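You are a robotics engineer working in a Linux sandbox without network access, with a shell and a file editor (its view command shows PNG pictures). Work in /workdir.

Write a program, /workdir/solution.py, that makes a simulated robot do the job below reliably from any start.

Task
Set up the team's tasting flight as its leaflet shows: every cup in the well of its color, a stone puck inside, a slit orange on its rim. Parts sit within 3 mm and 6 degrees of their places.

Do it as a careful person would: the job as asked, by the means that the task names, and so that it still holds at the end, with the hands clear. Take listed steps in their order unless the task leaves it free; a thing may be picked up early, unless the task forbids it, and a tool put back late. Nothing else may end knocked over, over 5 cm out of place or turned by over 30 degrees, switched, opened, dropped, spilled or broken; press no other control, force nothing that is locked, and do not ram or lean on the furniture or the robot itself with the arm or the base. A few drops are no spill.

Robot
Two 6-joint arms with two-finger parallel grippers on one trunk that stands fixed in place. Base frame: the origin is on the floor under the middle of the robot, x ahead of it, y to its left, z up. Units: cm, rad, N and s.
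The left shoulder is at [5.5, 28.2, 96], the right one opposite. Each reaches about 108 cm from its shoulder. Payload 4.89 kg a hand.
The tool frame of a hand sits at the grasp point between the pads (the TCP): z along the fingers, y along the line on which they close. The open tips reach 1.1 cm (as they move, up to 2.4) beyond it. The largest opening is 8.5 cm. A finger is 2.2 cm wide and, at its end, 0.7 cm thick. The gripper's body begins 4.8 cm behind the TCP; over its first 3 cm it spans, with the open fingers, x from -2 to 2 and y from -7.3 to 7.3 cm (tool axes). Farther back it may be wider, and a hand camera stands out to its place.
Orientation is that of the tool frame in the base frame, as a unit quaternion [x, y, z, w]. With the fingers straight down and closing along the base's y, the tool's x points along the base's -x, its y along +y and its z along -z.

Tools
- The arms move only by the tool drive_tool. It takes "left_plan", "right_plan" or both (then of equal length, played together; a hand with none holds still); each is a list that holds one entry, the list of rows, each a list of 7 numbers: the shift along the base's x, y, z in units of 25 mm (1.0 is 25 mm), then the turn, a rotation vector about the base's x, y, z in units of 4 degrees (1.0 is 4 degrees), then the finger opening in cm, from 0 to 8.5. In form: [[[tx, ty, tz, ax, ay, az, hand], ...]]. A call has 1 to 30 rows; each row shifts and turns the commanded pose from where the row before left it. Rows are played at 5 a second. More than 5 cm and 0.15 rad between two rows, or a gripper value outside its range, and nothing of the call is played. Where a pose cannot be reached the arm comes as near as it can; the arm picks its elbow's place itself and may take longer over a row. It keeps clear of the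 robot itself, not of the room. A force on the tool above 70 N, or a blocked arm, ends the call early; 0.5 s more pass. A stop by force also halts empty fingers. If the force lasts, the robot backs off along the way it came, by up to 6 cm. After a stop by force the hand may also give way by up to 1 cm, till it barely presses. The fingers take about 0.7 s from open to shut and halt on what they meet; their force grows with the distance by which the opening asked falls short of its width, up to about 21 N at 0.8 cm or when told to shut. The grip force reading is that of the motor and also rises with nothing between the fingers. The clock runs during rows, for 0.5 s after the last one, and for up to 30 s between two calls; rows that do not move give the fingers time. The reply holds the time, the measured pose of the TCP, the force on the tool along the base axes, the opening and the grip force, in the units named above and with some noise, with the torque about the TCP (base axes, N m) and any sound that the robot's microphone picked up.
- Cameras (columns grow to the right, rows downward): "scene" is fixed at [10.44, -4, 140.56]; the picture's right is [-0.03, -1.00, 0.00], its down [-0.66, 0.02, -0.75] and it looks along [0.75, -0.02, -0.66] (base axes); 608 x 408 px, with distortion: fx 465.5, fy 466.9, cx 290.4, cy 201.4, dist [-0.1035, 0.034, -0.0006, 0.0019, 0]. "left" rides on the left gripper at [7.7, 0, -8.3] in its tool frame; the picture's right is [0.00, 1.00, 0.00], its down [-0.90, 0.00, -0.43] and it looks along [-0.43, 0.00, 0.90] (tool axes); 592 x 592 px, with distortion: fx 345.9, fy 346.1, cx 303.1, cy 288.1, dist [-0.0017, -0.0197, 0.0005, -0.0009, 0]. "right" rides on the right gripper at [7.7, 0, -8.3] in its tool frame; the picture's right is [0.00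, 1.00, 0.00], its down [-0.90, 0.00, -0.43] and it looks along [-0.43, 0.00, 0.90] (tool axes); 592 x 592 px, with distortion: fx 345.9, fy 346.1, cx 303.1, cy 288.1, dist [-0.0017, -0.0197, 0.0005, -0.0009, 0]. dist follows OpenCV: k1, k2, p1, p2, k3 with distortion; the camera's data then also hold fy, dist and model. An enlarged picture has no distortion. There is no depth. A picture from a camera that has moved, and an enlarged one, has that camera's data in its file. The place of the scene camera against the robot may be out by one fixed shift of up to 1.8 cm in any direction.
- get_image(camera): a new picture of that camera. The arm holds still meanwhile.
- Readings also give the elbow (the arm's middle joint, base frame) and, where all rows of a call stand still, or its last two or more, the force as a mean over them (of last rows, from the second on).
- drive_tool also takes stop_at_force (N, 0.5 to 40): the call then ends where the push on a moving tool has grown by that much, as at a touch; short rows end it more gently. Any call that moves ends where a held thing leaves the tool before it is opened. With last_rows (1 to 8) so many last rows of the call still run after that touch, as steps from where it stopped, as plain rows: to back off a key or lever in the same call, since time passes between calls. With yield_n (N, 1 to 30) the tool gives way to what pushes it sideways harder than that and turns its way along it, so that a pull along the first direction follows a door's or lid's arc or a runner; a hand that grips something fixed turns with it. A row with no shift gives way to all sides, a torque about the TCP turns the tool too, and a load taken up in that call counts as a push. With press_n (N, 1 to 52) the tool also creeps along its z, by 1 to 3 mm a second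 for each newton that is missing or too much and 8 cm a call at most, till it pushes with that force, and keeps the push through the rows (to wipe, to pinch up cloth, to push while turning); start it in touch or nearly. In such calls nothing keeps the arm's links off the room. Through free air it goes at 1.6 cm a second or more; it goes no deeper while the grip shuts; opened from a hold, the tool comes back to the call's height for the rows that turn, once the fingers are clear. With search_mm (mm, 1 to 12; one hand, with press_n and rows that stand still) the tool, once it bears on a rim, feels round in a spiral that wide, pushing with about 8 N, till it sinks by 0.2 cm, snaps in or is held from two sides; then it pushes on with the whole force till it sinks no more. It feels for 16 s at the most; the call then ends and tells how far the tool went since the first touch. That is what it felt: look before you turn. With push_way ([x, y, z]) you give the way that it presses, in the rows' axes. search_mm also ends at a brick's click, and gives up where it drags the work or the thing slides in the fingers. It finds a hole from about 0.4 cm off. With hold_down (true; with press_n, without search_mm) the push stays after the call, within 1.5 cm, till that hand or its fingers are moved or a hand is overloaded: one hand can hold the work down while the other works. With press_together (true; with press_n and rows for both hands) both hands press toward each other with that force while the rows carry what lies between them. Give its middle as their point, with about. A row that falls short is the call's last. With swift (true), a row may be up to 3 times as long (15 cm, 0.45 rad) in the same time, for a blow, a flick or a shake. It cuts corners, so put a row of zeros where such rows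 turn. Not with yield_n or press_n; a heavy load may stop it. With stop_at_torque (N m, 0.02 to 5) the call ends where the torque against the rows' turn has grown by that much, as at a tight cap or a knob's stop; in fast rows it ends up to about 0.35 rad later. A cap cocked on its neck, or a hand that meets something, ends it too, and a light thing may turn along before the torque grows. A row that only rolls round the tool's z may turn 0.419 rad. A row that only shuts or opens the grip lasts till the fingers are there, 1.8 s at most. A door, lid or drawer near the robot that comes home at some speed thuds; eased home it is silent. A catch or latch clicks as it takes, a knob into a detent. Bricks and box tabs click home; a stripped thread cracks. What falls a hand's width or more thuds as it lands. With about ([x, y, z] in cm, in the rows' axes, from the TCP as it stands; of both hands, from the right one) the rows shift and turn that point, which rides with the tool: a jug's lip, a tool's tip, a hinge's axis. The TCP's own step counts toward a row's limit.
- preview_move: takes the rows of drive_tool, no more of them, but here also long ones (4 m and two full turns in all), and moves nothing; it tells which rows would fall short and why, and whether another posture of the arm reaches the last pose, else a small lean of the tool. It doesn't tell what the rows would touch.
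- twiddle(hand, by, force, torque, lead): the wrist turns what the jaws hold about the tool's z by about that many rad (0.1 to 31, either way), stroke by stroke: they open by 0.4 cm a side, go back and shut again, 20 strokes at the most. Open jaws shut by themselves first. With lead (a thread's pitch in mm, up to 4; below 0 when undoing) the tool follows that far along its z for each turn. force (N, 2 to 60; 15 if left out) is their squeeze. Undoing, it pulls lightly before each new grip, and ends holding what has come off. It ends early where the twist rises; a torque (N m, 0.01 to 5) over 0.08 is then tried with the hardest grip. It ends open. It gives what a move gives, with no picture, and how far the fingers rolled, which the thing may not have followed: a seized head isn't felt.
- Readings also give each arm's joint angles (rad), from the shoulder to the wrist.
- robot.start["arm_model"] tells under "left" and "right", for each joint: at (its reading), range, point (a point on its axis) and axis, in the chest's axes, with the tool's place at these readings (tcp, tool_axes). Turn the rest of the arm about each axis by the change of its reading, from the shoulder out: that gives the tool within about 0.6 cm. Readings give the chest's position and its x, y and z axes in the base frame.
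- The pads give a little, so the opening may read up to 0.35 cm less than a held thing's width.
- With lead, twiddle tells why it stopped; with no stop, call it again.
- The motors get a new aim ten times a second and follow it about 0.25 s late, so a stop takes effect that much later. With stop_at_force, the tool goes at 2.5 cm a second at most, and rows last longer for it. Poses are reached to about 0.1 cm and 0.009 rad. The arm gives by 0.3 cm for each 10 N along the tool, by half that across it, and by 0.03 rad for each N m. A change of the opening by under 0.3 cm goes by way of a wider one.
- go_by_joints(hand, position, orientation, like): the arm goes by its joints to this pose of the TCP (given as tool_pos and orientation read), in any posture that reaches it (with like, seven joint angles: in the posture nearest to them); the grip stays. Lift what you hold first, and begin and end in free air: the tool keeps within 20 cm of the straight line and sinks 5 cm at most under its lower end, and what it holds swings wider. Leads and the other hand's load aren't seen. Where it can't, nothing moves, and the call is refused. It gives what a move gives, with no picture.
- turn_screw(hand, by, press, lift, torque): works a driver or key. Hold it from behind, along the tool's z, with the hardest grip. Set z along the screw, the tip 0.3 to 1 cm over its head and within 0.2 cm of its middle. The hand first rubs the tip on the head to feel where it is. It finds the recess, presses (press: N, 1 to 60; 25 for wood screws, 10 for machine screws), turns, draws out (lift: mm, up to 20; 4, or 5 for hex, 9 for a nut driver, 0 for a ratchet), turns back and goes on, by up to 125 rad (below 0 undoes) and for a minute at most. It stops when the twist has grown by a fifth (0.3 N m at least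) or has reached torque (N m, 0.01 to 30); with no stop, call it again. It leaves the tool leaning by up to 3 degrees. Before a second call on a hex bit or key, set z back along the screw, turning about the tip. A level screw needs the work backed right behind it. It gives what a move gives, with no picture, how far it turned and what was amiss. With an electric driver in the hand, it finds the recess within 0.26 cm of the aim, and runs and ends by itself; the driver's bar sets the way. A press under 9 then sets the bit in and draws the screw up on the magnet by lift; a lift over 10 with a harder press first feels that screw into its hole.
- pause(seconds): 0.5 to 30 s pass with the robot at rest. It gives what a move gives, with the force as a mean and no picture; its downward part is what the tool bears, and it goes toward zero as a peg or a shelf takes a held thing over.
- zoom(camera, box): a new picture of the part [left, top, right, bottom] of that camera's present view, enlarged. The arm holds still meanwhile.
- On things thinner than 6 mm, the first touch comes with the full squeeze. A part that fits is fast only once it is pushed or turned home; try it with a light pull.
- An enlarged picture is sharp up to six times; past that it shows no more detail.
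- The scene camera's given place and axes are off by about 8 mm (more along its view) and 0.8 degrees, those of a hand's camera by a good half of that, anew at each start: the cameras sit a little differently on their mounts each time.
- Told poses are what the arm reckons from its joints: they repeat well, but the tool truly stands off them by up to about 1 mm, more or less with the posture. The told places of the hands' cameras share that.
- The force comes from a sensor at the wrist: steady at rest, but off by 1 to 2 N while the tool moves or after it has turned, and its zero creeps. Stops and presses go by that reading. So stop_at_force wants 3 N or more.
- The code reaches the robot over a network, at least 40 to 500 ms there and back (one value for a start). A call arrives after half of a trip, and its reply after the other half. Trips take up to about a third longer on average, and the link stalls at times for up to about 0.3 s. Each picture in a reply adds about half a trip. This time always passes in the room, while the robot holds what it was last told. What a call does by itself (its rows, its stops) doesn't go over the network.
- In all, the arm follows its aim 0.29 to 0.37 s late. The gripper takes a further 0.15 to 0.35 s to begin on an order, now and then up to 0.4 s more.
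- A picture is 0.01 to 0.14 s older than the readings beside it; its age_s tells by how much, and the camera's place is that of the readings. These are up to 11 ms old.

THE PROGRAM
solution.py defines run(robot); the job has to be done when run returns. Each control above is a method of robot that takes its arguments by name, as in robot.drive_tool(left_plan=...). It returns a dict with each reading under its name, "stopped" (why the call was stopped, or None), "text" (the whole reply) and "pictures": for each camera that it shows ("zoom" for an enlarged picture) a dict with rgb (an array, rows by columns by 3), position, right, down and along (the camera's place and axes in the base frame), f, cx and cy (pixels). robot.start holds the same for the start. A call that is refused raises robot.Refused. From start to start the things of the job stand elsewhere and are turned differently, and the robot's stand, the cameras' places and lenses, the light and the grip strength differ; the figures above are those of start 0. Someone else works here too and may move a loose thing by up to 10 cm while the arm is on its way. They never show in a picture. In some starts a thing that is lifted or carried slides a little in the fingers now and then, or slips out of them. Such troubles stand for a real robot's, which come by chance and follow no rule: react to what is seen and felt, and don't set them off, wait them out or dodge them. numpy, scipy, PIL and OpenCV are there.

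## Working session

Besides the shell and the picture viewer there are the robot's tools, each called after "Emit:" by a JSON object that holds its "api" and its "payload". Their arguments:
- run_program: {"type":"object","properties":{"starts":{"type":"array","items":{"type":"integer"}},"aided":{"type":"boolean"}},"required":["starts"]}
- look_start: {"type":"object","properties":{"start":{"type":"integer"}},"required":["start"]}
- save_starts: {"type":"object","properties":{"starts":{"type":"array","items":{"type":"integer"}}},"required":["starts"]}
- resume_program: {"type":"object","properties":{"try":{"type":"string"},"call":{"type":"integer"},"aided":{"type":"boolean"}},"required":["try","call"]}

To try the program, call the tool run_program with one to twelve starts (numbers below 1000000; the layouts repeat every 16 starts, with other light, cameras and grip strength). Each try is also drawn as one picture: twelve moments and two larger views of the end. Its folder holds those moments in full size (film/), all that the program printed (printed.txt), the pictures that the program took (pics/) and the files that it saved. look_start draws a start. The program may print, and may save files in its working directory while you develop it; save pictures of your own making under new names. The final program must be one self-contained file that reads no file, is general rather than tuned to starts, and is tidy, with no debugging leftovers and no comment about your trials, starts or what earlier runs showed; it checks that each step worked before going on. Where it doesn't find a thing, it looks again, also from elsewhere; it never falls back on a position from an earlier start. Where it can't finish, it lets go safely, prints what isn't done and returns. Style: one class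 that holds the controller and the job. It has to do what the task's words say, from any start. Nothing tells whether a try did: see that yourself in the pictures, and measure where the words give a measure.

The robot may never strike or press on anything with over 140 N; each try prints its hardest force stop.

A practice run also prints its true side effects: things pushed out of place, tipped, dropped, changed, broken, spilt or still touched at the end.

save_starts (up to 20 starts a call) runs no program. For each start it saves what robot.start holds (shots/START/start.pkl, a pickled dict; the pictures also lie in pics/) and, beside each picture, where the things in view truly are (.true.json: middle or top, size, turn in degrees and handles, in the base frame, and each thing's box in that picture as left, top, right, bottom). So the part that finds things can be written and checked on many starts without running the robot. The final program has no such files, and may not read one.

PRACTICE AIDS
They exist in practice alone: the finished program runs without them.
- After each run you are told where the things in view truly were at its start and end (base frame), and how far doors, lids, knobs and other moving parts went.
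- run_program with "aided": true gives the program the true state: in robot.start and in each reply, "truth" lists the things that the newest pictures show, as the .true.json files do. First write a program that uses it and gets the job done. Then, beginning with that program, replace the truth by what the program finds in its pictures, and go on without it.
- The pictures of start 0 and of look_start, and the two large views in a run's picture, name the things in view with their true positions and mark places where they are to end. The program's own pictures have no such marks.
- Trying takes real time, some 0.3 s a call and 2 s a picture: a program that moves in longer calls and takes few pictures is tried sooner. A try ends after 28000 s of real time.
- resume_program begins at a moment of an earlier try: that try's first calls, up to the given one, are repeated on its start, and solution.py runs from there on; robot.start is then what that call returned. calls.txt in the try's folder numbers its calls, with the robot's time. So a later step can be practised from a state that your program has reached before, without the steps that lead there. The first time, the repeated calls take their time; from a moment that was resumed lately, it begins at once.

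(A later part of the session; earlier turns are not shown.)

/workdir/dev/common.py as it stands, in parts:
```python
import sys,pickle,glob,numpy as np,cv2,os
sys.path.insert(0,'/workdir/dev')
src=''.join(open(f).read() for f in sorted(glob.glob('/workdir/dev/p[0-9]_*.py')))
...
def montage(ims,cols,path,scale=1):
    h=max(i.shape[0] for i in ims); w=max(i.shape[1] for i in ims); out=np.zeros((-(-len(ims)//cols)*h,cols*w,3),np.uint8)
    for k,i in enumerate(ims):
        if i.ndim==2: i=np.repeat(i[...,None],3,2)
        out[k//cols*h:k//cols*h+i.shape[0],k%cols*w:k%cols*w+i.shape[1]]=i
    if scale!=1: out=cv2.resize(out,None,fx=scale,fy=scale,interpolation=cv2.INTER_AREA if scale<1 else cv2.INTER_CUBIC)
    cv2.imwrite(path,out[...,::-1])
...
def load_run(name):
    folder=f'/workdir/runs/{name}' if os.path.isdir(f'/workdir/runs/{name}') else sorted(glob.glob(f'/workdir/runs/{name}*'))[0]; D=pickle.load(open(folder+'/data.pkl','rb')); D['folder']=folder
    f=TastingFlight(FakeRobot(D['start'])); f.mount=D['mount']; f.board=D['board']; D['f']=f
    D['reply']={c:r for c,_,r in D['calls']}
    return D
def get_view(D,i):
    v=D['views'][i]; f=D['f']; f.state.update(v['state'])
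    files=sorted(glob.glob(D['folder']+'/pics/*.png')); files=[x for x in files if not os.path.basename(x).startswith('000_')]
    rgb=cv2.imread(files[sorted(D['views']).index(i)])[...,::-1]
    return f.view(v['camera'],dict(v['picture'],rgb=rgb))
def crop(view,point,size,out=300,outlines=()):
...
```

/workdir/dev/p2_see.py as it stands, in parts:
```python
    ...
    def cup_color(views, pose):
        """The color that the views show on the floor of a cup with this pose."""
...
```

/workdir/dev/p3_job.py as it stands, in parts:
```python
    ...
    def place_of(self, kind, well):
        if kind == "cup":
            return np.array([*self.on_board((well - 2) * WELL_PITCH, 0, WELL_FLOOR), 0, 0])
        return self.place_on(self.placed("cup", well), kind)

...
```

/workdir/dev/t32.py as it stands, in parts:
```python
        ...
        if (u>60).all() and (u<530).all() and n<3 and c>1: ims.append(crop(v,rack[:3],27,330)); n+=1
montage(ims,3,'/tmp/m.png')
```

Emit:
{"api": "run_program", "payload": {"starts": [48,49,51,52,53,54,55,56,57,58,59,63], "aided": true}}

```text
start 48: the program ran to its end; ended at 690 s after 313 calls; force stops 0; side effects: none; picture: runs/020_start48/film.png
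truly, at the start (base frame, cm): red tasting cup middle [88.8, -3.8, 76.8], turned -42.0 degrees; chilling stone puck middle [50.0, -3.5, 74.8], turned 171.0 degrees; orange half-wheel middle [75.4, -32.5, 75.9], turned 46.0 degrees; yellow tasting cup middle [77.2, 21.4, 76.8], turned 43.0 degrees; chilling stone puck middle [53.2, -11.0, 74.8], turned 16.0 degrees; orange half-wheel middle [78.5, -35.6, 75.9], turned 46.0 degrees; green tasting cup middle [96.3, -9.1, 76.8], turned -104.0 degrees; chilling stone puck middle [71.4, -27.7, 74.8], turned 117.0 degrees; orange half-wheel middle [81.7, -38.7, 75.9], turned 46.0 degrees; pink tasting cup middle [77.1, 9.5, 76.8], turned 103.0 degrees; chilling stone puck middle [61.6, -18.7, 74.8], turned -47.0 degrees; orange half-wheel middle [84.8, -41.8, 75.9], turned 46.0 degrees; blue tasting cup middle [81.9, 1.4, 76.8], turned -39.0 degrees; chilling stone puck middle [68.8, -16.4, 74.8], turned -161.0 degrees; orange half-wheel middle [88.0, -44.8, 75.9], turned 46.0 degrees; garnish rest middle [81.7, -38.7, 74.6], turned -44.0 degrees
truly, at the end (base frame, cm): red tasting cup middle [62.4, 1.3, 77.7], turned -33.0 degrees; chilling stone puck middle [62.5, 1.3, 77.1], turned -179.0 degrees; orange half-wheel middle [82.7, -16.2, 80.3], turned 10.0 degrees; yellow tasting cup middle [68.3, -4.8, 77.7], turned 23.0 degrees; chilling stone puck middle [80.4, -16.5, 77.1], turned 1.0 degrees; orange half-wheel middle [70.8, -4.3, 80.3], turned 10.0 degrees; green tasting cup middle [74.3, -10.6, 77.7], turned -105.0 degrees; chilling stone puck middle [74.4, -10.6, 77.1], turned 134.0 degrees; orange half-wheel middle [76.8, -10.2, 80.3], turned 10.0 degrees; pink tasting cup middle [80.2, -16.6, 77.7],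 turned 84.0 degrees; chilling stone puck middle [68.3, -4.7, 77.1], turned -35.0 degrees; orange half-wheel middle [64.8, 1.7, 80.3], turned 10.0 degrees; blue tasting cup middle [86.2, -22.5, 77.7], turned -49.0 degrees; chilling stone puck middle [86.2, -22.5, 77.1], turned -172.0 degrees; orange half-wheel middle [88.6, -22.1, 80.3], turned 10.0 degrees
The tasting flight is set up.
calls 313 time 689.6

start 49: the program ran to its end; ended at 826 s after 421 calls; force stops 0; side effects: none; picture: runs/020_start49/film.png
truly, at the start (base frame, cm): red tasting cup middle [96.5, 2.3, 76.8], turned -131.0 degrees; chilling stone puck middle [66.2, -4.3, 74.8], turned -71.0 degrees; orange half-wheel middle [81.7, -24.3, 75.9], turned 52.0 degrees; yellow tasting cup middle [77.9, 22.0, 76.8], turned -65.0 degrees; chilling stone puck middle [57.2, 5.7, 74.8], turned 47.0 degrees; orange half-wheel middle [85.2, -27.0, 75.9], turned 52.0 degrees; green tasting cup middle [103.4, -2.1, 76.8], turned -27.0 degrees; chilling stone puck middle [64.3, -11.2, 74.8], turned -14.0 degrees; orange half-wheel middle [88.7, -29.7, 75.9], turned 52.0 degrees; pink tasting cup middle [86.2, 15.2, 76.8], turned -49.0 degrees; chilling stone puck middle [50.2, 8.9, 74.8], turned 72.0 degrees; orange half-wheel middle [92.2, -32.3, 75.9], turned 52.0 degrees; blue tasting cup middle [91.1, 8.9, 76.8], turned -23.0 degrees; chilling stone puck middle [73.2, -11.9, 74.8], turned 96.0 degrees; orange half-wheel middle [95.6, -35.0, 75.9], turned 52.0 degrees
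truly, at the end (base frame, cm): red tasting cup middle [69.5, 8.4, 77.7], turned -130.0 degrees; chilling stone puck middle [69.6, 8.4, 77.1], turned -56.0 degrees; orange half-wheel middle [77.8, 2.8, 80.3], turned 10.0 degrees; yellow tasting cup middle [75.4, 2.5, 77.7], turned -75.0 degrees; chilling stone puck middle [87.3, -9.5, 77.1], turned 16.0 degrees; orange half-wheel middle [83.8, -3.1, 80.3], turned 10.0 degrees; green tasting cup middle [81.3, -3.6, 77.7], turned -17.0 degrees; chilling stone puck middle [81.3, -3.6, 77.1], turned -5.0 degrees; orange half-wheel middle [71.8, 8.8, 80.3], turned -170.0 degrees; pink tasting cup middle [87.2, -9.4, 77.7], turned -60.0 degrees; chilling stone puck middle [93.2, -15.4, 77.1], turned 46.0 degrees; orange half-wheel middle [95.6, -14.9, 80.3], turned 10.0 degrees; blue tasting cup middle [93.1, -15.4, 77.7], turned -32.0 degrees; chilling stone puck middle [75.3, 2.5, 77.1], turned 103.0 degrees; orange half-wheel middle [89.7, -9.0, 80.3], turned 10.0 degrees
no cup is found within reach; looking again
no cup is found within reach; looking again
Not done: the cup of the pink well is not in its place; the puck of the pink well is not in its place; the orange of the pink well is not in its place
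calls 421 time 826.2

start 51: the program ran to its end; ended at 738 s after 350 calls; force stops 0; side effects: none; picture: runs/020_start51/film.png
truly, at the start (base frame, cm): red tasting cup middle [78.6, -14.1, 76.8], turned 7.0 degrees; chilling stone puck middle [71.1, -4.3, 74.8], turned 28.0 degrees; orange half-wheel middle [84.2, -21.4, 75.9], turned 47.0 degrees; yellow tasting cup middle [78.4, 25.4, 76.8], turned 71.0 degrees; chilling stone puck middle [63.2, 1.7, 74.8], turned -112.0 degrees; orange half-wheel middle [87.4, -24.5, 75.9], turned 47.0 degrees; green tasting cup middle [102.6, -1.1, 76.8], turned -104.0 degrees; chilling stone puck middle [55.6, 7.7, 74.8], turned 92.0 degrees; orange half-wheel middle [90.6, -27.5, 75.9], turned 47.0 degrees; pink tasting cup middle [85.2, 15.5, 76.8], turned -96.0 degrees; chilling stone puck middle [72.9, -9.9, 74.8], turned 41.0 degrees; orange half-wheel middle [93.8, -30.5, 75.9], turned 47.0 degrees; blue tasting cup middle [92.8, 8.0, 76.8], turned -67.0 degrees; chilling stone puck middle [72.9, -18.0, 74.8], turned -140.0 degrees; orange half-wheel middle [97.0, -33.5, 75.9], turned 47.0 degrees; hockey stick serving board middle [84.8, -2.6, 74.9], turned -45.0 degrees
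truly, at the end (base frame, cm): red tasting cup middle [69.5, 8.4, 77.7], turned 27.0 degrees; chilling stone puck middle [93.4, -15.4, 77.1], turned 17.0 degrees; orange half-wheel middle [95.7, -15.0, 80.3], turned 10.0 degrees; yellow tasting cup middle [75.4, 2.4, 77.7], turned 51.0 degrees; chilling stone puck middle [69.3, 8.4, 77.1], turned -121.0 degrees; orange half-wheel middle [71.9, 8.9, 80.3], turned 10.0 degrees; green tasting cup middle [81.4, -3.5, 77.7], turned -94.0 degrees; chilling stone puck middle [75.5, 2.4, 77.1], turned 88.0 degrees; orange half-wheel middle [77.9, 2.9, 80.3], turned 10.0 degrees; pink tasting cup middle [87.2, -9.5, 77.7], turned -105.0 degrees; chilling stone puck middle [87.3, -9.5, 77.1], turned 41.0 degrees; orange half-wheel middle [83.8, -3.0, 80.3], turned 10.0 degrees; blue tasting cup middle [93.3, -15.5, 77.7], turned -77.0 degrees; chilling stone puck middle [81.5, -3.5, 77.1], turned -129.0 degrees; orange half-wheel middle [89.6, -8.9, 80.3], turned 11.0 degrees
The tasting flight is set up.
calls 350 time 737.5

start 52: the program ran to its end; ended at 541 s after 293 calls; force stops 0; side effects: none; picture: runs/020_start52/film.png
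truly, at the start (base frame, cm): red tasting cup middle [83.7, -4.3, 76.8], turned 13.0 degrees; chilling stone puck middle [48.5, 17.4, 74.8], turned -43.0 degrees; orange half-wheel middle [70.5, -32.2, 75.9], turned 52.0 degrees; yellow tasting cup middle [36.9, 0.5, 76.8], turned -56.0 degrees; chilling stone puck middle [61.6, 19.7, 74.8], turned -30.0 degrees; orange half-wheel middle [74.0, -34.9, 75.9], turned 52.0 degrees; green tasting cup middle [95.5, -16.4, 76.8], turned -106.0 degrees; chilling stone puck middle [62.9, -18.7, 74.8], turned 148.0 degrees; orange half-wheel middle [77.4, -37.7, 75.9], turned 52.0 degrees; pink tasting cup middle [50.9, -15.3, 76.8], turned -127.0 degrees; chilling stone puck middle [56.6, -20.5, 74.8], turned -61.0 degrees; orange half-wheel middle [80.9, -40.4, 75.9], turned 52.0 degrees; blue tasting cup middle [74.7, 7.8, 76.8], turned 17.0 degrees; chilling stone puck middle [67.1, -24.0, 74.8], turned 29.0 degrees; orange half-wheel middle [84.4, -43.1, 75.9], turned 52.0 degrees; garnish rest middle [77.4, -37.7, 74.6], turned -38.0 degrees
truly, at the end (base frame, cm): red tasting cup middle [58.8, -2.2, 77.7], turned 23.0 degrees; chilling stone puck middle [70.9, -14.0, 77.1], turned -63.0 degrees; orange half-wheel middle [85.1, -25.6, 80.3], turned 10.0 degrees; yellow tasting cup middle [64.8, -8.3, 77.7], turned -46.0 degrees; chilling stone puck middle [58.9, -2.1, 77.1], turned -48.0 degrees; orange half-wheel middle [67.3, -7.8, 80.3], turned 10.0 degrees; green tasting cup middle [70.8, -14.1, 77.7], turned -106.0 degrees; chilling stone puck middle [82.7, -25.9, 77.1], turned 128.0 degrees; orange half-wheel middle [61.3, -1.8, 80.3], turned 10.0 degrees; pink tasting cup middle [76.6, -20.1, 77.7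], turned -138.0 degrees; chilling stone puck middle [65.0, -8.1, 77.1], turned -55.0 degrees; orange half-wheel middle [73.3, -13.7, 80.3], turned 10.0 degrees; blue tasting cup middle [82.7, -26.0, 77.7], turned -3.0 degrees; chilling stone puck middle [76.7, -20.1, 77.1], turned 25.0 degrees; orange half-wheel middle [79.1, -19.6, 80.3], turned 10.0 degrees
The tasting flight is set up.
calls 293 time 540.8

start 53: the program ran to its end; ended at 725 s after 361 calls; force stops 0; side effects: none; picture: runs/020_start53/film.png
truly, at the start (base frame, cm): red tasting cup middle [80.6, 2.1, 76.8], turned -26.0 degrees; chilling stone puck middle [45.5, 5.6, 74.8], turned -66.0 degrees; orange half-wheel middle [77.6, -30.7, 75.9], turned 50.0 degrees; yellow tasting cup middle [48.5, 0.0, 76.8], turned -46.0 degrees; chilling stone puck middle [49.3, -9.4, 74.8], turned -131.0 degrees; orange half-wheel middle [81.0, -33.5, 75.9], turned 50.0 degrees; green tasting cup middle [91.7, -6.4, 76.8], turned -130.0 degrees; chilling stone puck middle [60.1, -22.3, 74.8], turned 57.0 degrees; orange half-wheel middle [84.4, -36.3, 75.9], turned 50.0 degrees; pink tasting cup middle [66.3, 21.5, 76.8], turned 128.0 degrees; chilling stone puck middle [72.6, -21.6, 74.8], turned 101.0 degrees; orange half-wheel middle [87.7, -39.2, 75.9], turned 50.0 degrees; blue tasting cup middle [58.6, -11.7, 76.8], turned -165.0 degrees; chilling stone puck middle [68.5, -17.2, 74.8], turned -83.0 degrees; orange half-wheel middle [91.1, -42.0, 75.9], turned 50.0 degrees; tasting flight leaflet middle [100.0, 15.8, 87.3], turned -37.0 degrees
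truly, at the end (base frame, cm): red tasting cup middle [62.4, 1.3, 77.7], turned -36.0 degrees; chilling stone puck middle [80.4, -16.4, 77.1], turned -89.0 degrees; orange half-wheel middle [76.7, -10.2, 80.3], turned 10.0 degrees; yellow tasting cup middle [68.4, -4.6, 77.7], turned -54.0 degrees; chilling stone puck middle [74.3, -10.6, 77.1], turned -133.0 degrees; orange half-wheel middle [70.7, -4.2, 80.3], turned 10.0 degrees; green tasting cup middle [74.3, -10.7, 77.7], turned -126.0 degrees; chilling stone puck middle [62.4, 1.3, 77.1], turned 78.0 degrees; orange half-wheel middle [64.8, 1.7, 80.3], turned 10.0 degrees; pink tasting cup middle [80.3, -16.5, 77.7], turned 98.0 degrees; chilling stone puck middle [86.1, -22.6, 77.1], turned 101.0 degrees; orange half-wheel middle [82.7, -16.0, 80.3], turned 10.0 degrees; blue tasting cup middle [86.1, -22.4, 77.7], turned -176.0 degrees; chilling stone puck middle [68.5, -4.6, 77.1], turned -75.0 degrees; orange half-wheel middle [88.6, -22.0, 80.3], turned 10.0 degrees
the well is not where it should be; looking again
the cup is not where it should be; looking again
The tasting flight is set up.
calls 361 time 724.9

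start 54: the program ran to its end; ended at 621 s after 302 calls; force stops 0; side effects: none; picture: runs/020_start54/film.png
truly, at the start (base frame, cm): red tasting cup middle [85.0, -6.5, 76.8], turned -23.0 degrees; chilling stone puck middle [53.8, -13.5, 74.8], turned -162.0 degrees; orange half-wheel middle [75.2, -33.3, 75.9], turned 45.0 degrees; yellow tasting cup middle [39.6, 8.8, 76.8], turned 6.0 degrees; chilling stone puck middle [47.0, -3.0, 74.8], turned 178.0 degrees; orange half-wheel middle [78.2, -36.4, 75.9], turned 45.0 degrees; green tasting cup middle [92.7, -12.8, 76.8], turned -32.0 degrees; chilling stone puck middle [71.4, 9.6, 74.8], turned 60.0 degrees; orange half-wheel middle [81.3, -39.6, 75.9], turned 45.0 degrees; pink tasting cup middle [80.1, 3.3, 76.8], turned -78.0 degrees; chilling stone puck middle [72.0, -40.5, 74.8], turned 177.0 degrees; orange half-wheel middle [84.4, -42.7, 75.9], turned 45.0 degrees; blue tasting cup middle [66.9, -27.1, 76.8], turned -47.0 degrees; chilling stone puck middle [51.9, -7.6, 74.8], turned -130.0 degrees; orange half-wheel middle [87.5, -45.8, 75.9], turned 45.0 degrees; hockey stick serving board middle [74.2, -13.2, 74.9], turned -45.0 degrees
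truly, at the end (base frame, cm): red tasting cup middle [58.9, -2.3, 77.7], turned -13.0 degrees; chilling stone puck middle [58.9, -2.2, 77.1], turned -157.0 degrees; orange half-wheel middle [73.2, -13.8, 80.3], turned 10.0 degrees; yellow tasting cup middle [64.8, -8.2, 77.7], turned 6.0 degrees; chilling stone puck middle [65.0, -8.1, 77.1], turned 162.0 degrees; orange half-wheel middle [61.2, -1.9, 80.3], turned 9.0 degrees; green tasting cup middle [70.8, -14.2, 77.7], turned -32.0 degrees; chilling stone puck middle [76.8, -20.0, 77.1], turned 47.0 degrees; orange half-wheel middle [85.1, -25.6, 80.3], turned 10.0 degrees; pink tasting cup middle [76.7, -20.1, 77.7], turned -89.0 degrees; chilling stone puck middle [82.7, -26.0, 77.1], turned -174.0 degrees; orange half-wheel middle [79.2, -19.7, 80.3], turned 10.0 degrees; blue tasting cup middle [82.6, -26.0, 77.7], turned -47.0 degrees; chilling stone puck middle [70.9, -14.2, 77.1], turned -132.0 degrees; orange half-wheel middle [67.3, -7.7, 80.3], turned 10.0 degrees
The tasting flight is set up.
calls 302 time 621.3

start 55: the program ran to its end; ended at 569 s after 285 calls; force stops 0; side effects: none; picture: runs/020_start55/film.png
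truly, at the start (base frame, cm): red tasting cup middle [90.5, -2.5, 76.8], turned 128.0 degrees; chilling stone puck middle [52.9, 20.6, 74.8], turned 19.0 degrees; orange half-wheel middle [80.2, -31.5, 75.9], turned 44.0 degrees; yellow tasting cup middle [50.7, -0.6, 76.8], turned -22.0 degrees; chilling stone puck middle [50.1, 15.6, 74.8], turned -146.0 degrees; orange half-wheel middle [83.3, -34.6, 75.9], turned 44.0 degrees; green tasting cup middle [97.2, -5.9, 76.8], turned 48.0 degrees; chilling stone puck middle [64.9, -14.0, 74.8], turned -76.0 degrees; orange half-wheel middle [86.3, -37.8, 75.9], turned 44.0 degrees; pink tasting cup middle [76.0, 9.4, 76.8], turned -59.0 degrees; chilling stone puck middle [45.5, 5.9, 74.8], turned -6.0 degrees; orange half-wheel middle [89.4, -41.0, 75.9], turned 44.0 degrees; blue tasting cup middle [84.5, 5.0, 76.8], turned 19.0 degrees; chilling stone puck middle [69.5, -19.0, 74.8], turned -171.0 degrees; orange half-wheel middle [92.4, -44.1, 75.9], turned 44.0 degrees; hockey stick serving board middle [77.7, -9.7, 74.9], turned -45.0 degrees
truly, at the end (base frame, cm): red tasting cup middle [62.4, 1.2, 77.7], turned 128.0 degrees; chilling stone puck middle [68.4, -4.5, 77.1], turned 1.0 degrees; orange half-wheel middle [70.8, -4.1, 80.3], turned 10.0 degrees; yellow tasting cup middle [68.3, -4.6, 77.7], turned -22.0 degrees; chilling stone puck middle [74.3, -10.5, 77.1], turned -174.0 degrees; orange half-wheel middle [82.6, -16.0, 80.3], turned 10.0 degrees; green tasting cup middle [74.3, -10.6, 77.7], turned 48.0 degrees; chilling stone puck middle [86.3, -22.3, 77.1], turned -80.0 degrees; orange half-wheel middle [76.7, -10.1, 80.3], turned 10.0 degrees; pink tasting cup middle [80.3, -16.5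, 77.7], turned -79.0 degrees; chilling stone puck middle [62.5, 1.2, 77.1], turned -18.0 degrees; orange half-wheel middle [64.9, 1.7, 80.3], turned 10.0 degrees; blue tasting cup middle [86.1, -22.4, 77.7], turned -1.0 degrees; chilling stone puck middle [80.3, -16.4, 77.1], turned -171.0 degrees; orange half-wheel middle [88.6, -21.9, 80.3], turned 10.0 degrees
The tasting flight is set up.
calls 285 time 568.4

start 56: the program ran to its end; ended at 590 s after 284 calls; force stops 0; side effects: none; picture: runs/020_start56/film.png
truly, at the start (base frame, cm): red tasting cup middle [88.6, -6.0, 76.8], turned -17.0 degrees; chilling stone puck middle [45.9, -6.3, 74.8], turned -24.0 degrees; orange half-wheel middle [77.6, -29.7, 75.9], turned 44.0 degrees; yellow tasting cup middle [67.4, -17.9, 76.8], turned -24.0 degrees; chilling stone puck middle [74.4, 27.5, 74.8], turned -174.0 degrees; orange half-wheel middle [80.7, -32.8, 75.9], turned 44.0 degrees; green tasting cup middle [104.0, -18.4, 76.8], turned 136.0 degrees; chilling stone puck middle [45.2, 7.3, 74.8], turned -116.0 degrees; orange half-wheel middle [83.8, -36.0, 75.9], turned 44.0 degrees; pink tasting cup middle [75.6, 7.7, 76.8], turned -44.0 degrees; chilling stone puck middle [56.5, -11.9, 74.8], turned 115.0 degrees; orange half-wheel middle [86.8, -39.2, 75.9], turned 44.0 degrees; blue tasting cup middle [84.5, 1.5, 76.8], turned -53.0 degrees; chilling stone puck middle [62.8, -23.4, 74.8], turned 123.0 degrees; orange half-wheel middle [89.9, -42.3, 75.9], turned 44.0 degrees; garnish rest middle [83.8, -36.0, 74.6], turned -46.0 degrees
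truly, at the end (base frame, cm): red tasting cup middle [62.4, 1.2, 77.7], turned -7.0 degrees; chilling stone puck middle [62.4, 1.2, 77.1], turned -32.0 degrees; orange half-wheel middle [82.6, -16.1, 80.3], turned 10.0 degrees; yellow tasting cup middle [68.3, -4.6, 77.7], turned -14.0 degrees; chilling stone puck middle [74.2, -10.6, 77.1], turned 169.0 degrees; orange half-wheel middle [70.8, -4.3, 80.3], turned 10.0 degrees; green tasting cup middle [74.3, -10.6, 77.7], turned 146.0 degrees; chilling stone puck middle [80.3, -16.5, 77.1], turned -143.0 degrees; orange half-wheel middle [64.9, 1.7, 80.3], turned 10.0 degrees; pink tasting cup middle [80.2, -16.6, 77.7], turned -54.0 degrees; chilling stone puck middle [68.4, -4.6, 77.1], turned 121.0 degrees; orange half-wheel middle [76.8, -10.2, 80.3], turned 10.0 degrees; blue tasting cup middle [86.2, -22.5, 77.7], turned -74.0 degrees; chilling stone puck middle [86.3, -22.4, 77.1], turned 126.0 degrees; orange half-wheel middle [88.7, -22.1, 80.3], turned 10.0 degrees
The tasting flight is set up.
calls 284 time 589.8

start 57: the program ran to its end; ended at 628 s after 306 calls; force stops 0; side effects: none; picture: runs/020_start57/film.png
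truly, at the start (base frame, cm): red tasting cup middle [86.9, -10.1, 76.8], turned -52.0 degrees; chilling stone puck middle [73.1, 10.3, 74.8], turned 153.0 degrees; orange half-wheel middle [71.0, -32.2, 75.9], turned 47.0 degrees; yellow tasting cup middle [68.8, 18.7, 76.8], turned 60.0 degrees; chilling stone puck middle [66.0, -28.3, 74.8], turned -136.0 degrees; orange half-wheel middle [74.2, -35.2, 75.9], turned 47.0 degrees; green tasting cup middle [96.6, -17.3, 76.8], turned -64.0 degrees; chilling stone puck middle [40.6, -2.6, 74.8], turned 37.0 degrees; orange half-wheel middle [77.4, -38.2, 75.9], turned 47.0 degrees; pink tasting cup middle [71.4, 2.1, 76.8], turned -45.0 degrees; chilling stone puck middle [52.0, -8.3, 74.8], turned -34.0 degrees; orange half-wheel middle [80.7, -41.2, 75.9], turned 47.0 degrees; blue tasting cup middle [80.7, -1.8, 76.8], turned -60.0 degrees; chilling stone puck middle [56.0, -12.4, 74.8], turned -30.0 degrees; orange half-wheel middle [83.9, -44.2, 75.9], turned 47.0 degrees; garnish rest middle [77.4, -38.2, 74.6], turned -43.0 degrees
truly, at the end (base frame, cm): red tasting cup middle [58.8, -2.3, 77.7], turned -36.0 degrees; chilling stone puck middle [65.0, -8.1, 77.1], turned 142.0 degrees; orange half-wheel middle [61.3, -1.9, 80.3], turned 10.0 degrees; yellow tasting cup middle [64.8, -8.2, 77.7], turned 40.0 degrees; chilling stone puck middle [82.6, -26.1, 77.1], turned -126.0 degrees; orange half-wheel middle [79.2, -19.7, 80.3], turned 10.0 degrees; green tasting cup middle [70.8, -14.1, 77.7], turned -63.0 degrees; chilling stone puck middle [58.9, -2.3, 77.1], turned 52.0 degrees; orange half-wheel middle [85.1, -25.7, 80.3], turned 10.0 degrees; pink tasting cup middle [76.7, -20.1, 77.7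], turned -65.0 degrees; chilling stone puck middle [70.8, -14.1, 77.1], turned -49.0 degrees; orange half-wheel middle [73.2, -13.7, 80.3], turned 10.0 degrees; blue tasting cup middle [82.6, -26.1, 77.7], turned -81.0 degrees; chilling stone puck middle [77.0, -20.1, 77.1], turned -49.0 degrees; orange half-wheel middle [67.3, -7.8, 80.3], turned 10.0 degrees
the cup is not where it should be; looking again
The tasting flight is set up.
calls 306 time 627.7

start 58: the program ran to its end; ended at 741 s after 311 calls; force stops 0; side effects: none; picture: runs/020_start58/film.png
truly, at the start (base frame, cm): red tasting cup middle [93.6, -4.1, 76.8], turned -63.0 degrees; chilling stone puck middle [94.8, 25.2, 74.8], turned -66.0 degrees; orange half-wheel middle [67.1, -7.8, 75.9], turned 6.0 degrees; yellow tasting cup middle [66.0, 17.5, 76.8], turned 148.0 degrees; chilling stone puck middle [66.0, 36.3, 74.8], turned -98.0 degrees; orange half-wheel middle [67.6, -12.2, 75.9], turned 6.0 degrees; green tasting cup middle [92.8, -18.6, 76.8], turned -69.0 degrees; chilling stone puck middle [63.7, -0.6, 74.8], turned 144.0 degrees; orange half-wheel middle [68.0, -16.6, 75.9], turned 6.0 degrees; pink tasting cup middle [94.2, 11.0, 76.8], turned -85.0 degrees; chilling stone puck middle [66.7, 8.2, 74.8], turned 34.0 degrees; orange half-wheel middle [68.4, -20.9, 75.9], turned 6.0 degrees; blue tasting cup middle [70.7, 0.2, 76.8], turned 110.0 degrees; chilling stone puck middle [63.8, 24.4, 74.8], turned -4.0 degrees; orange half-wheel middle [68.9, -25.3, 75.9], turned 6.0 degrees; garnish rest middle [68.0, -16.6, 74.6], turned -84.0 degrees
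truly, at the end (base frame, cm): red tasting cup middle [80.0, 16.9, 77.7], turned -53.0 degrees; chilling stone puck middle [80.2, -0.1, 77.1], turned -82.0 degrees; orange half-wheel middle [82.1, 6.9, 80.3], turned -35.0 degrees; yellow tasting cup middle [80.1, 8.3, 77.7], turned 137.0 degrees; chilling stone puck middle [80.0, 16.8, 77.1], turned -116.0 degrees; orange half-wheel middle [82.0, 15.5, 80.3], turned -35.0 degrees; green tasting cup middle [80.1, 0.0, 77.7], turned -49.0 degrees; chilling stone puck middle [80.2, -8.6, 77.1], turned 145.0 degrees; orange half-wheel middle [82.1, -9.9, 80.3], turned -35.0 degrees; pink tasting cup middle [80.0, -8.4, 77.7], turned -105.0 degrees; chilling stone puck middle [80.1, -16.9, 77.1], turned 18.0 degrees; orange half-wheel middle [82.1, -18.2, 80.3], turned -35.0 degrees; blue tasting cup middle [80.0, -16.8, 77.7], turned 100.0 degrees; chilling stone puck middle [80.2, 8.2, 77.1], turned -22.0 degrees; orange half-wheel middle [82.1, -1.3, 80.3], turned 145.0 degrees
The tasting flight is set up.
calls 311 time 741.0

start 59: the program ran to its end; ended at 549 s after 293 calls; force stops 0; side effects: none; picture: runs/020_start59/film.png
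truly, at the start (base frame, cm): red tasting cup middle [91.5, -7.6, 76.8], turned 156.0 degrees; chilling stone puck middle [46.3, 12.7, 74.8], turned -173.0 degrees; orange half-wheel middle [73.4, -31.3, 75.9], turned 32.0 degrees; yellow tasting cup middle [68.8, 13.4, 76.8], turned -48.0 degrees; chilling stone puck middle [45.0, -4.0, 74.8], turned 46.0 degrees; orange half-wheel middle [75.8, -35.0, 75.9], turned 32.0 degrees; green tasting cup middle [100.8, -19.8, 76.8], turned 177.0 degrees; chilling stone puck middle [56.7, -21.3, 74.8], turned -98.0 degrees; orange half-wheel middle [78.2, -38.7, 75.9], turned 32.0 degrees; pink tasting cup middle [72.5, 6.4, 76.8], turned 150.0 degrees; chilling stone puck middle [51.9, -6.6, 74.8], turned 157.0 degrees; orange half-wheel middle [80.5, -42.4, 75.9], turned 32.0 degrees; blue tasting cup middle [81.8, -1.0, 76.8], turned -109.0 degrees; chilling stone puck middle [69.2, -25.9, 74.8], turned -34.0 degrees; orange half-wheel middle [82.9, -46.2, 75.9], turned 32.0 degrees; garnish rest middle [78.2, -38.7, 74.6], turned -58.0 degrees
truly, at the end (base frame, cm): red tasting cup middle [58.9, -2.3, 77.7], turned 167.0 degrees; chilling stone puck middle [64.9, -8.2, 77.1], turned 179.0 degrees; orange half-wheel middle [73.2, -13.7, 80.3], turned 10.0 degrees; yellow tasting cup middle [64.8, -8.2, 77.7], turned -58.0 degrees; chilling stone puck middle [82.7, -26.0, 77.1], turned 6.0 degrees; orange half-wheel middle [67.2, -7.8, 80.3], turned 10.0 degrees; green tasting cup middle [70.8, -14.1, 77.7], turned -173.0 degrees; chilling stone puck middle [76.8, -20.1, 77.1], turned -91.0 degrees; orange half-wheel middle [79.1, -19.7, 80.3], turned 10.0 degrees; pink tasting cup middle [76.7, -20.1, 77.7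], turned 129.0 degrees; chilling stone puck middle [59.0, -2.2, 77.1], turned 159.0 degrees; orange half-wheel middle [61.4, -1.8, 80.3], turned 10.0 degrees; blue tasting cup middle [82.6, -26.0, 77.7], turned -129.0 degrees; chilling stone puck middle [70.9, -14.1, 77.1], turned -22.0 degrees; orange half-wheel middle [85.0, -25.6, 80.3], turned 10.0 degrees
The tasting flight is set up.
calls 293 time 548.6

start 63: the program ran to its end; ended at 632 s after 320 calls; force stops 0; side effects: none; picture: runs/020_start63/film.png
truly, at the start (base frame, cm): red tasting cup middle [75.6, 60.9, 76.8], turned -17.0 degrees; chilling stone puck middle [55.5, 31.8, 74.8], turned 29.0 degrees; orange half-wheel middle [79.9, 33.9, 75.9], turned 81.0 degrees; yellow tasting cup middle [28.8, 31.8, 76.8], turned -30.0 degrees; chilling stone puck middle [42.5, 36.2, 74.8], turned -123.0 degrees; orange half-wheel middle [84.3, 33.2, 75.9], turned 81.0 degrees; green tasting cup middle [87.8, 61.3, 76.8], turned 9.0 degrees; chilling stone puck middle [69.4, 30.4, 74.8], turned 29.0 degrees; orange half-wheel middle [88.6, 32.5, 75.9], turned 81.0 degrees; pink tasting cup middle [51.5, 60.5, 76.8], turned 8.0 degrees; chilling stone puck middle [43.1, 30.3, 74.8], turned -58.0 degrees; orange half-wheel middle [93.0, 31.8, 75.9], turned 81.0 degrees; blue tasting cup middle [65.3, 61.8, 76.8], turned 46.0 degrees; chilling stone puck middle [63.5, 34.4, 74.8], turned 15.0 degrees; orange half-wheel middle [97.3, 31.1, 75.9], turned 81.0 degrees; tasting flight leaflet middle [63.1, 78.7, 87.3], turned -3.0 degrees
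truly, at the end (base frame, cm): red tasting cup middle [48.2, 45.0, 77.7], turned -16.0 degrees; chilling stone puck middle [73.6, 45.0, 77.1], turned 52.0 degrees; orange half-wheel middle [66.5, 47.0, 80.3], turned 55.0 degrees; yellow tasting cup middle [56.6, 45.1, 77.7], turned -21.0 degrees; chilling stone puck middle [81.9, 45.1, 77.1], turned -111.0 degrees; orange half-wheel middle [58.0, 47.1, 80.3], turned 55.0 degrees; green tasting cup middle [65.0, 45.0, 77.7], turned -1.0 degrees; chilling stone puck middle [56.7, 45.2, 77.1], turned 61.0 degrees; orange half-wheel middle [74.9, 47.0, 80.3], turned 55.0 degrees; pink tasting cup middle [73.5, 45.0, 77.7], turned -12.0 degrees; chilling stone puck middle [48.4, 45.0, 77.1], turned -34.0 degrees; orange half-wheel middle [83.3, 47.0, 80.3], turned 55.0 degrees; blue tasting cup middle [81.8, 45.0, 77.7], turned 27.0 degrees; chilling stone puck middle [65.1, 45.1, 77.1], turned 31.0 degrees; orange half-wheel middle [49.7, 47.0, 80.3], turned 55.0 degrees; hockey stick serving board middle [66.8, 48.1, 74.9], turned 0.0 degrees
the cup is not where it should be; looking again
The tasting flight is set up.
calls 320 time 631.6
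```

```bash
cd /workdir && grep -h "inspect" runs/020_start57/trace.txt | tail -5 | cut -c1-120; grep -n "puck lies\|take puck" runs/020_start57/trace.txt | cut -c1-150; echo; grep -n "TROUBLE\|well \|inspect\|survey\| cup pink\|take cup" runs/020_start49/trace.txt | grep -v fit | cut -c1-140 | head -60; grep -n -B6 "TROUBLE the well" runs/020_start53/trace.txt | cut -c1-150
```

```text
  inspect 0 [-0.05 -0.03  0.    0.    0.  ] flat [ 0.01 -0.    0.   -0.22  0.  ] 0.81
  inspect 1 [0.03 0.03 0.   0.   0.  ] flat [-0.02 -0.02  0.    0.    0.  ] 0.79
  inspect 2 [ 0.04 -0.04  0.    0.    0.  ] flat [-0.02 -0.05  0.   -0.22  0.  ] 0.86
  inspect 3 [ 0.03 -0.08  0.    0.    0.  ] flat [-0.05 -0.07  0.   -0.27  0.  ] 0.83
  inspect 4 [-0.04 -0.15  0.    0.    0.  ] flat [ 0.02 -0.02  0.   -0.22  0.  ] 0.83
101:take puck call 135 t290 left lean -0 cost 0.0 [ 40.67  -2.63  74.   320.     0.  ] -> [ 58.88  -2.39  80.25 330.     0.  ]
110:  puck lies flat [-0.01 -0.06  0.  ]
111:take puck call 151 t323 left lean -0 cost 0.0 [ 73.04  10.3   74.   350.     0.  ] -> [ 64.85  -8.25  80.25 330.     0.  ]
120:  puck lies flat [-0.06 -0.03  0.  ]
121:take puck call 166 t349 right lean -0 cost 0.1 [ 56.07 -12.43  74.     0.     0.  ] -> [ 76.77 -20.2   80.25 350.     0.  ]
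130:  puck lies flat [-0.08  0.    0.  ]
131:take puck call 182 t381 right lean -0 cost 0.0 [52.07 -8.28 74.   20.    0.  ] -> [ 70.83 -14.19  80.25  10.     0.  ]
140:  puck lies flat [0.12 0.01 0.  ]
141:take puck call 197 t407 right lean -0 cost 0.1 [ 66.05 -28.29  74.   330.     0.  ] -> [ 82.66 -26.18  80.25 330.     0.  ]
150:  puck lies flat [ 0.11 -0.01  0.  ]

1:survey call 0 t0
3:  well 0 0.96 0.40
4:  well 1 0.93 0.47
5:  well 2 0.97 0.36
6:  well 3 0.97 0.49
7:  well 4 0.94 0.35
12:  cup pink 0.50 0.94
21:survey done call 31 board [ 81.32  -3.48 -45.24] c c c c c p p p p p o o o o o
22:take cup call 31 t59 left lean -30 cost 1.5 [ 96.55   2.41  74.   130.     0.  ] -> [ 69.49   8.45  74.9  130.     0.  ]
32:take cup call 46 t94 right lean -45 cost 2.2 [ 91.15   8.93  74.   260.     0.  ] -> [ 93.15 -15.41  74.9  250.     0.  ]
42:take cup call 63 t137 right lean -45 cost 3.2 [103.41  -2.14  74.   210.     0.  ] -> [ 81.32  -3.48  74.9  220.     0.  ]
52:take cup call 78 t171 left lean 20 cost 0.8 [ 86.32  15.2   74.   350.     0.  ] -> [ 87.24  -9.45  74.9  340.     0.  ]
62:take cup call 94 t208 left lean -0 cost 0.0 [ 77.98  22.09  74.   350.     0.  ] -> [ 75.41   2.48  74.9  340.     0.  ]
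172:survey call 263 t546
174:  well 0 0.77 0.87
175:  well 1 0.68 0.84
176:  well 2 0.57 0.80
177:  well 3 0.54 0.78
178:  well 4 0.60 0.79
182:  inspect 0 [ 0.01 -0.05  0.    0.    0.  ] flat [-0.11  0.01  0.   -0.16  0.  ] 0.79
186:  inspect 1 [0.05 0.02 0.   0.   0.  ] flat [-0.01 -0.06  0.   -0.6   0.  ] 0.82
190:  inspect 2 [-0.01  0.01  0.    0.    0.  ] edgewise [0.   0.01 0.   0.05 0.  ] 0.83
195:  inspect 4 [-0.04  0.09  0.    0.    0.  ] flat [-0.03  0.03  0.    0.22  0.  ] 0.81
197:  cup pink 0.01 0.16
198:  cup pink 0.00 0.23
199:  cup pink 0.00 0.22
200:  cup pink 0.00 0.13
209:  cup pink 0.01 0.13
210:  cup pink 0.00 0.29
211:  cup pink 0.00 0.12
212:  cup pink 0.00 0.17
220:survey done call 314 board [ 81.35  -3.45 -45.19] c0 p0 o0 c1 p1 o1 c2 p2 o2 c c4 p4 o4
221:  TROUBLE no cup is found within reach
222:survey call 316 t639
224:  well 0 0.78 0.87
225:  well 1 0.66 0.83
226:  well 2 0.57 0.81
227:  well 3 0.55 0.79
228:  well 4 0.61 0.76
232:  inspect 0 [ 0.01 -0.03  0.    0.    0.  ] flat [-0.11  0.02  0.   -0.11  0.  ] 0.79
236:  inspect 1 [-0.01 -0.01  0.    0.    0.  ] flat [-0.02 -0.06  0.   -0.77  0.  ] 0.79
240:  inspect 2 [-0.03  0.02  0.    0.    0.  ] edgewise [-0.01  0.01  0.    0.16  0.  ] 0.85
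245:  inspect 4 [-0.04  0.1   0.    0.    0.  ] flat [-0.04  0.03  0.    0.    0.  ] 0.81
247:  cup pink 0.01 0.17
248:  cup pink 0.01 0.22
249:  cup pink 0.00 0.22
250:  cup pink 0.00 0.15
259:  cup pink 0.00 0.14
260:  cup pink 0.00 0.31
261:  cup pink 0.00 0.16
262:  cup pink 0.00 0.18
270:survey done call 367 board [ 81.35  -3.46 -45.19] c0 p0 o0 c1 p1 o1 c2 p2 o2 c c4 p4 o4
271:  TROUBLE no cup is found within reach
272:survey call 369 t732
274:  well 0 0.76 0.86
275:  well 1 0.68 0.84
276:  well 2 0.56 0.81
277:  well 3 0.57 0.79
278:  well 4 0.62 0.76
282:  inspect 0 [ 0.02 -0.06  0.    0.    0.  ] flat [-0.12  0.01  0.    0.    0.  ] 0.81
23-  fit 33 cup [91.78 -6.36 74.   10.    0.  ] d[0.05 0.06 0.   0.   0.  ] 0.93/1.00
24-  fit 36 cup [91.77 -6.38 74.   10.    0.  ] d[-0.01 -0.02  0.    0.    0.  ] 0.95/0.90
25-  fingers 4.0: gap 5.19 grip 23.7 F[ 0.5 -0.5  1.7]
26-  fit 40 cup [ 74.1  -10.58  80.53  10.    -0.4 ] d[-0.05  0.   -1.24  0.   -0.4 ] 0.96/0.79
27-  SLIDE [-0.   -0.   -2.24  0.   -0.  ]
28-  fit 40 well [ 74.3  -10.62  74.     0.     0.  ] d[ 0.01 -0.03  0.    0.    0.  ] 0.57/1.00
29:  TROUBLE the well is not where it should be
```

```bash
cd /workdir && grep -h "  left" runs/020_start*/trace.txt | awk '{ if (NF==2) c[sprintf("cup %.1f",$2)]++; else c[sprintf("or %s %.1f",$2,$3)]++ } END {for (k in c) print k, c[k]}' | sort | tr '\n' ';'; echo; grep -H "SLIDE\|edgewise\|askew\|push" runs/020_start*/trace.txt | cut -c10-120; grep -h "slots" runs/020_start*/trace.txt | head -30; grep -c "touch" runs/020_start*/trace.txt | tr '\n' ' '; grep -n -B1 "TROUBLE the cup is" runs/020_start*/trace.txt | cut -c10-150
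```

```text
cup -0.0 19;cup 0.0 40;cup 0.1 1;cup 0.5 4;cup 0.6 2;or 0 -0.0 26;or 0 -0.1 2;or 0 0.0 31;or 0 0.3 1;
start48/trace.txt:  push [ 0.  -1.2 -1.1]
start49/trace.txt:  inspect 2 [-0.01  0.01  0.    0.    0.  ] edgewise [0.   0.01 0.   0.05 0.  ] 0.83
start49/trace.txt:  inspect 2 [-0.03  0.02  0.    0.    0.  ] edgewise [-0.01  0.01  0.    0.16  0.  ] 0.85
start51/trace.txt:  push [0.2 0.1 0. ]
start51/trace.txt:  push [-0.5 -0.1  4.3]
start51/trace.txt:  puck lies edgewise [0.06 0.44 0.  ]
start53/trace.txt:  SLIDE [-0.   -0.   -2.24  0.   -0.  ]
start53/trace.txt:  push [-0.7 -1.5 -1. ]
start54/trace.txt:  puck lies edgewise [0.08 0.39 0.  ]
start56/trace.txt:  push [ 0.3  0.5 -0.2]
start63/trace.txt:  push [-0.3  0.3  0.6]
  slots 0.82 0.80 0.86 0.80 0.73
  slots 0.66 0.80 0.71 0.78 0.78
  slots 0.16 0.29 0.47 0.19 0.45
  slots 0.14 0.30 0.15 0.15 0.45
  slots 0.13 0.32 0.14 0.15 0.42
  slots 0.15 0.30 0.14 0.18 0.42
  slots 0.19 0.31 0.16 0.14 0.45
  slots 0.15 0.32 0.13 0.24 0.45
  slots 0.69 0.79 0.73 0.67 0.72
  slots 0.65 0.76 0.64 0.62 0.74
  slots 0.70 0.71 0.58 0.69 0.64
  slots 0.71 0.72 0.62 0.62 0.67
  slots 0.64 0.73 0.64 0.73 0.71
  slots 0.68 0.65 0.55 0.60 0.68
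  slots 0.74 0.77 0.60 0.62 0.71
  slots 0.74 0.80 0.82 0.69 0.77
  slots 0.79 0.83 0.84 0.72 0.80
  slots 0.54 0.75 0.76 0.63 0.74
  slots 0.62 0.69 0.79 0.67 0.76
  slots 0.85 0.81 0.87 0.83 0.62
  slots 0.75 0.79 0.79 0.85 0.83
  slots 0.81 0.86 0.88 0.74 0.83
  slots 0.84 0.85 0.85 0.72 0.81
runs/020_start48/trace.txt:4 runs/020_start49/trace.txt:1 runs/020_start51/trace.txt:9 runs/020_start52/trace.txt:2 runs/020_start53/trace.txt:0 runs/020_start54/trace.txt:3 runs/020_start55/trace.txt:1 runs/020_start56/trace.txt:0 runs/020_start57/trace.txt:0 runs/020_start58/trace.txt:3 runs/020_start59/trace.txt:2 runs/020_start63/trace.txt:2 start53/trace.txt-57-  fit 70 cup [48.03  0.26 74.   30.    0.  ] d[-0.39  0.47  0.    0.    0.  ] 0.07/0.88
start53/trace.txt:58:  TROUBLE the cup is not where it should be

start57/trace.txt-44-  fit 68 cup [71.74  2.62 74.   30.    0.  ] d[0.47 0.39 0.   0.   0.  ] 0.12/1.00
start57/trace.txt:45:  TROUBLE the cup is not where it should be

start63/trace.txt-34-  fit 52 cup [65.3  61.86 74.   30.    0.  ] d[-0.07  0.06  0.    0.    0.  ] 0.11/0.85
start63/trace.txt:35:  TROUBLE the cup is not where it should be
```

```bash
cd /workdir/dev && cat > t37.py <<'E'
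from common import *
ims=[]
D=load_run('020_start49'); f=D['f']
import re
txt=open(D['folder']+'/trace.txt').read().split('\n')
print('\n'.join(txt[186:196]))
ids=[int(m.group(1)) for l in txt[176:196] for m in [re.match(r'  fit (\d+) rim',l)] if m]
for c,w in zip(ids,range(5)):
    v=get_view(D,c); seat=f.place_of('cup',w); ims.append(crop(v,seat[:3]+[0,0,3],10,300))
    print(c,f.cup_color([v],seat))
D=load_run('020_start57'); f=D['f']
txt=open(D['folder']+'/trace.txt').read().split('\n')
print('\n'.join(txt[120:130])); print('\n'.join(txt[-14:]))
for c in sorted(D['truth']):
    p=[t['centre'] for t in D['truth'][c] if np.linalg.norm(np.array(t['centre'][:2])-[76.7,-20.1])<1.2 and 'board' not in t['name']]
    if len(p)>1: print(c,p)
E
python3 t37.py | cut -c1-150 | awk 'NR<45 || NR%4==0'; python3 - <<'E'
import sys; sys.path.insert(0,'/workdir/dev')
exec(open('/workdir/dev/t37.py').read().split("D=load_run('020_start57')")[0].replace('print(','(lambda *a:0)('))
D=load_run('020_start53'); ims.append(get_view(D,40).rgb[150:450,150:450]); montage(ims,6,'/tmp/m.png')
E
```

```text
  fit 284 rim [81.34 -3.44 74.9   0.    0.  ] d[-0.01  0.01  0.    0.    0.  ] 0.96/1.00
  fit 284 puck [81.26 -3.49 76.3   0.    0.  ] d[-0.09 -0.04  0.    0.    0.  ] 0.62/1.00
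  fit 284 orange [83.78 -3.01 79.    9.86  0.  ] d[0.   0.01 0.   0.05 0.  ] 0.83/1.00
  inspect 2 [-0.01  0.01  0.    0.    0.  ] edgewise [0.   0.01 0.   0.05 0.  ] 0.83
  fit 286 rim [87.28 -9.34 74.9   0.    0.  ] d[0.01 0.07 0.   0.   0.  ] 0.94/1.00
  fit 288 rim [ 93.15 -15.28  74.9    0.     0.  ] d[-0.04  0.09  0.    0.    0.  ] 0.94/1.00
  fit 288 puck [ 93.13 -15.27  76.3    0.     0.  ] d[-0.02  0.01  0.    0.    0.  ] 0.68/1.00
  fit 288 orange [ 95.56 -14.83  79.    10.03   0.  ] d[-0.03  0.04  0.    0.22  0.  ] 0.81/1.00
  inspect 4 [-0.04  0.09  0.    0.    0.  ] flat [-0.03  0.03  0.    0.22  0.  ] 0.81
  rack 0.99
279 red
281 yellow
284 green
286 red
288 blue
take puck call 166 t349 right lean -0 cost 0.1 [ 56.07 -12.43  74.     0.     0.  ] -> [ 76.77 -20.2   80.25 350.     0.  ]
  fit 169 puck [ 55.96 -12.52  74.     0.     0.  ] d[-0.11 -0.09  0.    0.    0.  ] 1.00/1.00
  fit 172 puck [ 56.09 -12.48  74.     0.     0.  ] d[0.12 0.04 0.   0.   0.  ] 1.00/1.00
  fingers 1.8: gap 2.97 grip 35.5 F[-0.2  0.2  0.1]
  fit 176 rim [ 76.77 -20.2   74.9  320.     0.  ] d[0. 0. 0. 0. 0.] 1.00/1.00
  fit 179 rim [ 76.8  -20.19  74.9  320.     0.  ] d[0.01 0.03 0.   0.   0.  ] 0.94/0.39
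  fingers 4.2: gap 4.22 grip 0.0 F[-0.5  0.   0.8]
  fit 182 rim [ 76.8  -20.19  74.9  320.     0.  ] d[0.01 0.03 0.   0.   0.  ] 0.98/1.00
  fit 182 puck [ 76.88 -20.19  76.3  320.     0.  ] d[0.06 0.05 0.   0.   0.  ] 0.82/1.00
  puck lies flat [-0.08  0.    0.  ]
  fit 301 orange [ 73.27 -13.85  79.     9.97   0.  ] d[-0.03 -0.04  0.   -0.22  0.  ] 0.86/1.00
  inspect 2 [ 0.04 -0.04  0.    0.    0.  ] flat [-0.02 -0.05  0.   -0.22  0.  ] 0.86
  fit 303 rim [ 76.8 -20.2  74.9   0.    0. ] d[ 0.03 -0.08  0.    0.    0.  ] 0.94/1.00
  fit 303 puck [ 77.   -20.23  76.3    0.     0.  ] d[ 0.19 -0.02  0.    0.    0.  ] 0.91/1.00
  fit 303 orange [ 79.19 -19.83  79.     9.91   0.  ] d[-0.06 -0.06  0.   -0.27  0.  ] 0.83/1.00
  inspect 3 [ 0.03 -0.08  0.    0.    0.  ] flat [-0.05 -0.07  0.   -0.27  0.  ] 0.83
  fit 305 rim [ 82.69 -26.19  74.9    0.     0.  ] d[-0.04 -0.15  0.    0.    0.  ] 0.93/1.00
  fit 305 puck [ 82.62 -26.19  76.3    0.     0.  ] d[-0.07  0.    0.    0.    0.  ] 0.92/1.00
  fit 305 orange [ 85.14 -25.77  79.     9.97   0.  ] d[ 0.01 -0.02  0.   -0.22  0.  ] 0.83/1.00
  inspect 4 [-0.04 -0.15  0.    0.    0.  ] flat [ 0.02 -0.02  0.   -0.22  0.  ] 0.83
  rack 0.98
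  pucks [(0.23, 0.51), (0.23, 0.47), (0.13, 0.44), (0.12, 0.38), (0.31, 0.38), (0.15, 0.37), (0.29, 0.37), (0.11, 0.36), (0.1, 0.35), (0.05, 0.35)]
survey done call 305 board [ 70.81 -14.2  -44.82] c0 p0 o0 c1 p1 o1 c2 p2 o2 c3 p3 o3 c4 p4 o4

179 [[76.7, -20.1, 77.7], [76.9, -20.1, 81.1]]
182 [[76.7, -20.1, 77.7], [76.9, -20.1, 77.1]]
184 [[76.7, -20.1, 77.7], [76.9, -20.1, 77.1]]
187 [[76.7, -20.1, 77.7], [76.9, -20.1, 77.1]]
191 [[76.7, -20.1, 77.7], [76.9, -20.1, 77.1]]
202 [[76.7, -20.1, 77.7], [76.9, -20.1, 77.1]]
214 [[76.7, -20.1, 77.7], [76.9, -20.1, 77.1]]
228 [[76.7, -20.1, 77.7], [77.0, -20.1, 77.1]]
242 [[76.7, -20.1, 77.7], [77.0, -20.1, 77.1]]
256 [[76.7, -20.1, 77.7], [77.0, -20.1, 77.1]]
270 [[76.7, -20.1, 77.7], [77.0, -20.1, 77.1]]
284 [[76.7, -20.1, 77.7], [77.0, -20.1, 77.1]]
290 [[76.7, -20.1, 77.7], [77.0, -20.1, 77.1]]
299 [[76.7, -20.1, 77.7], [77.0, -20.1, 77.1]]
```

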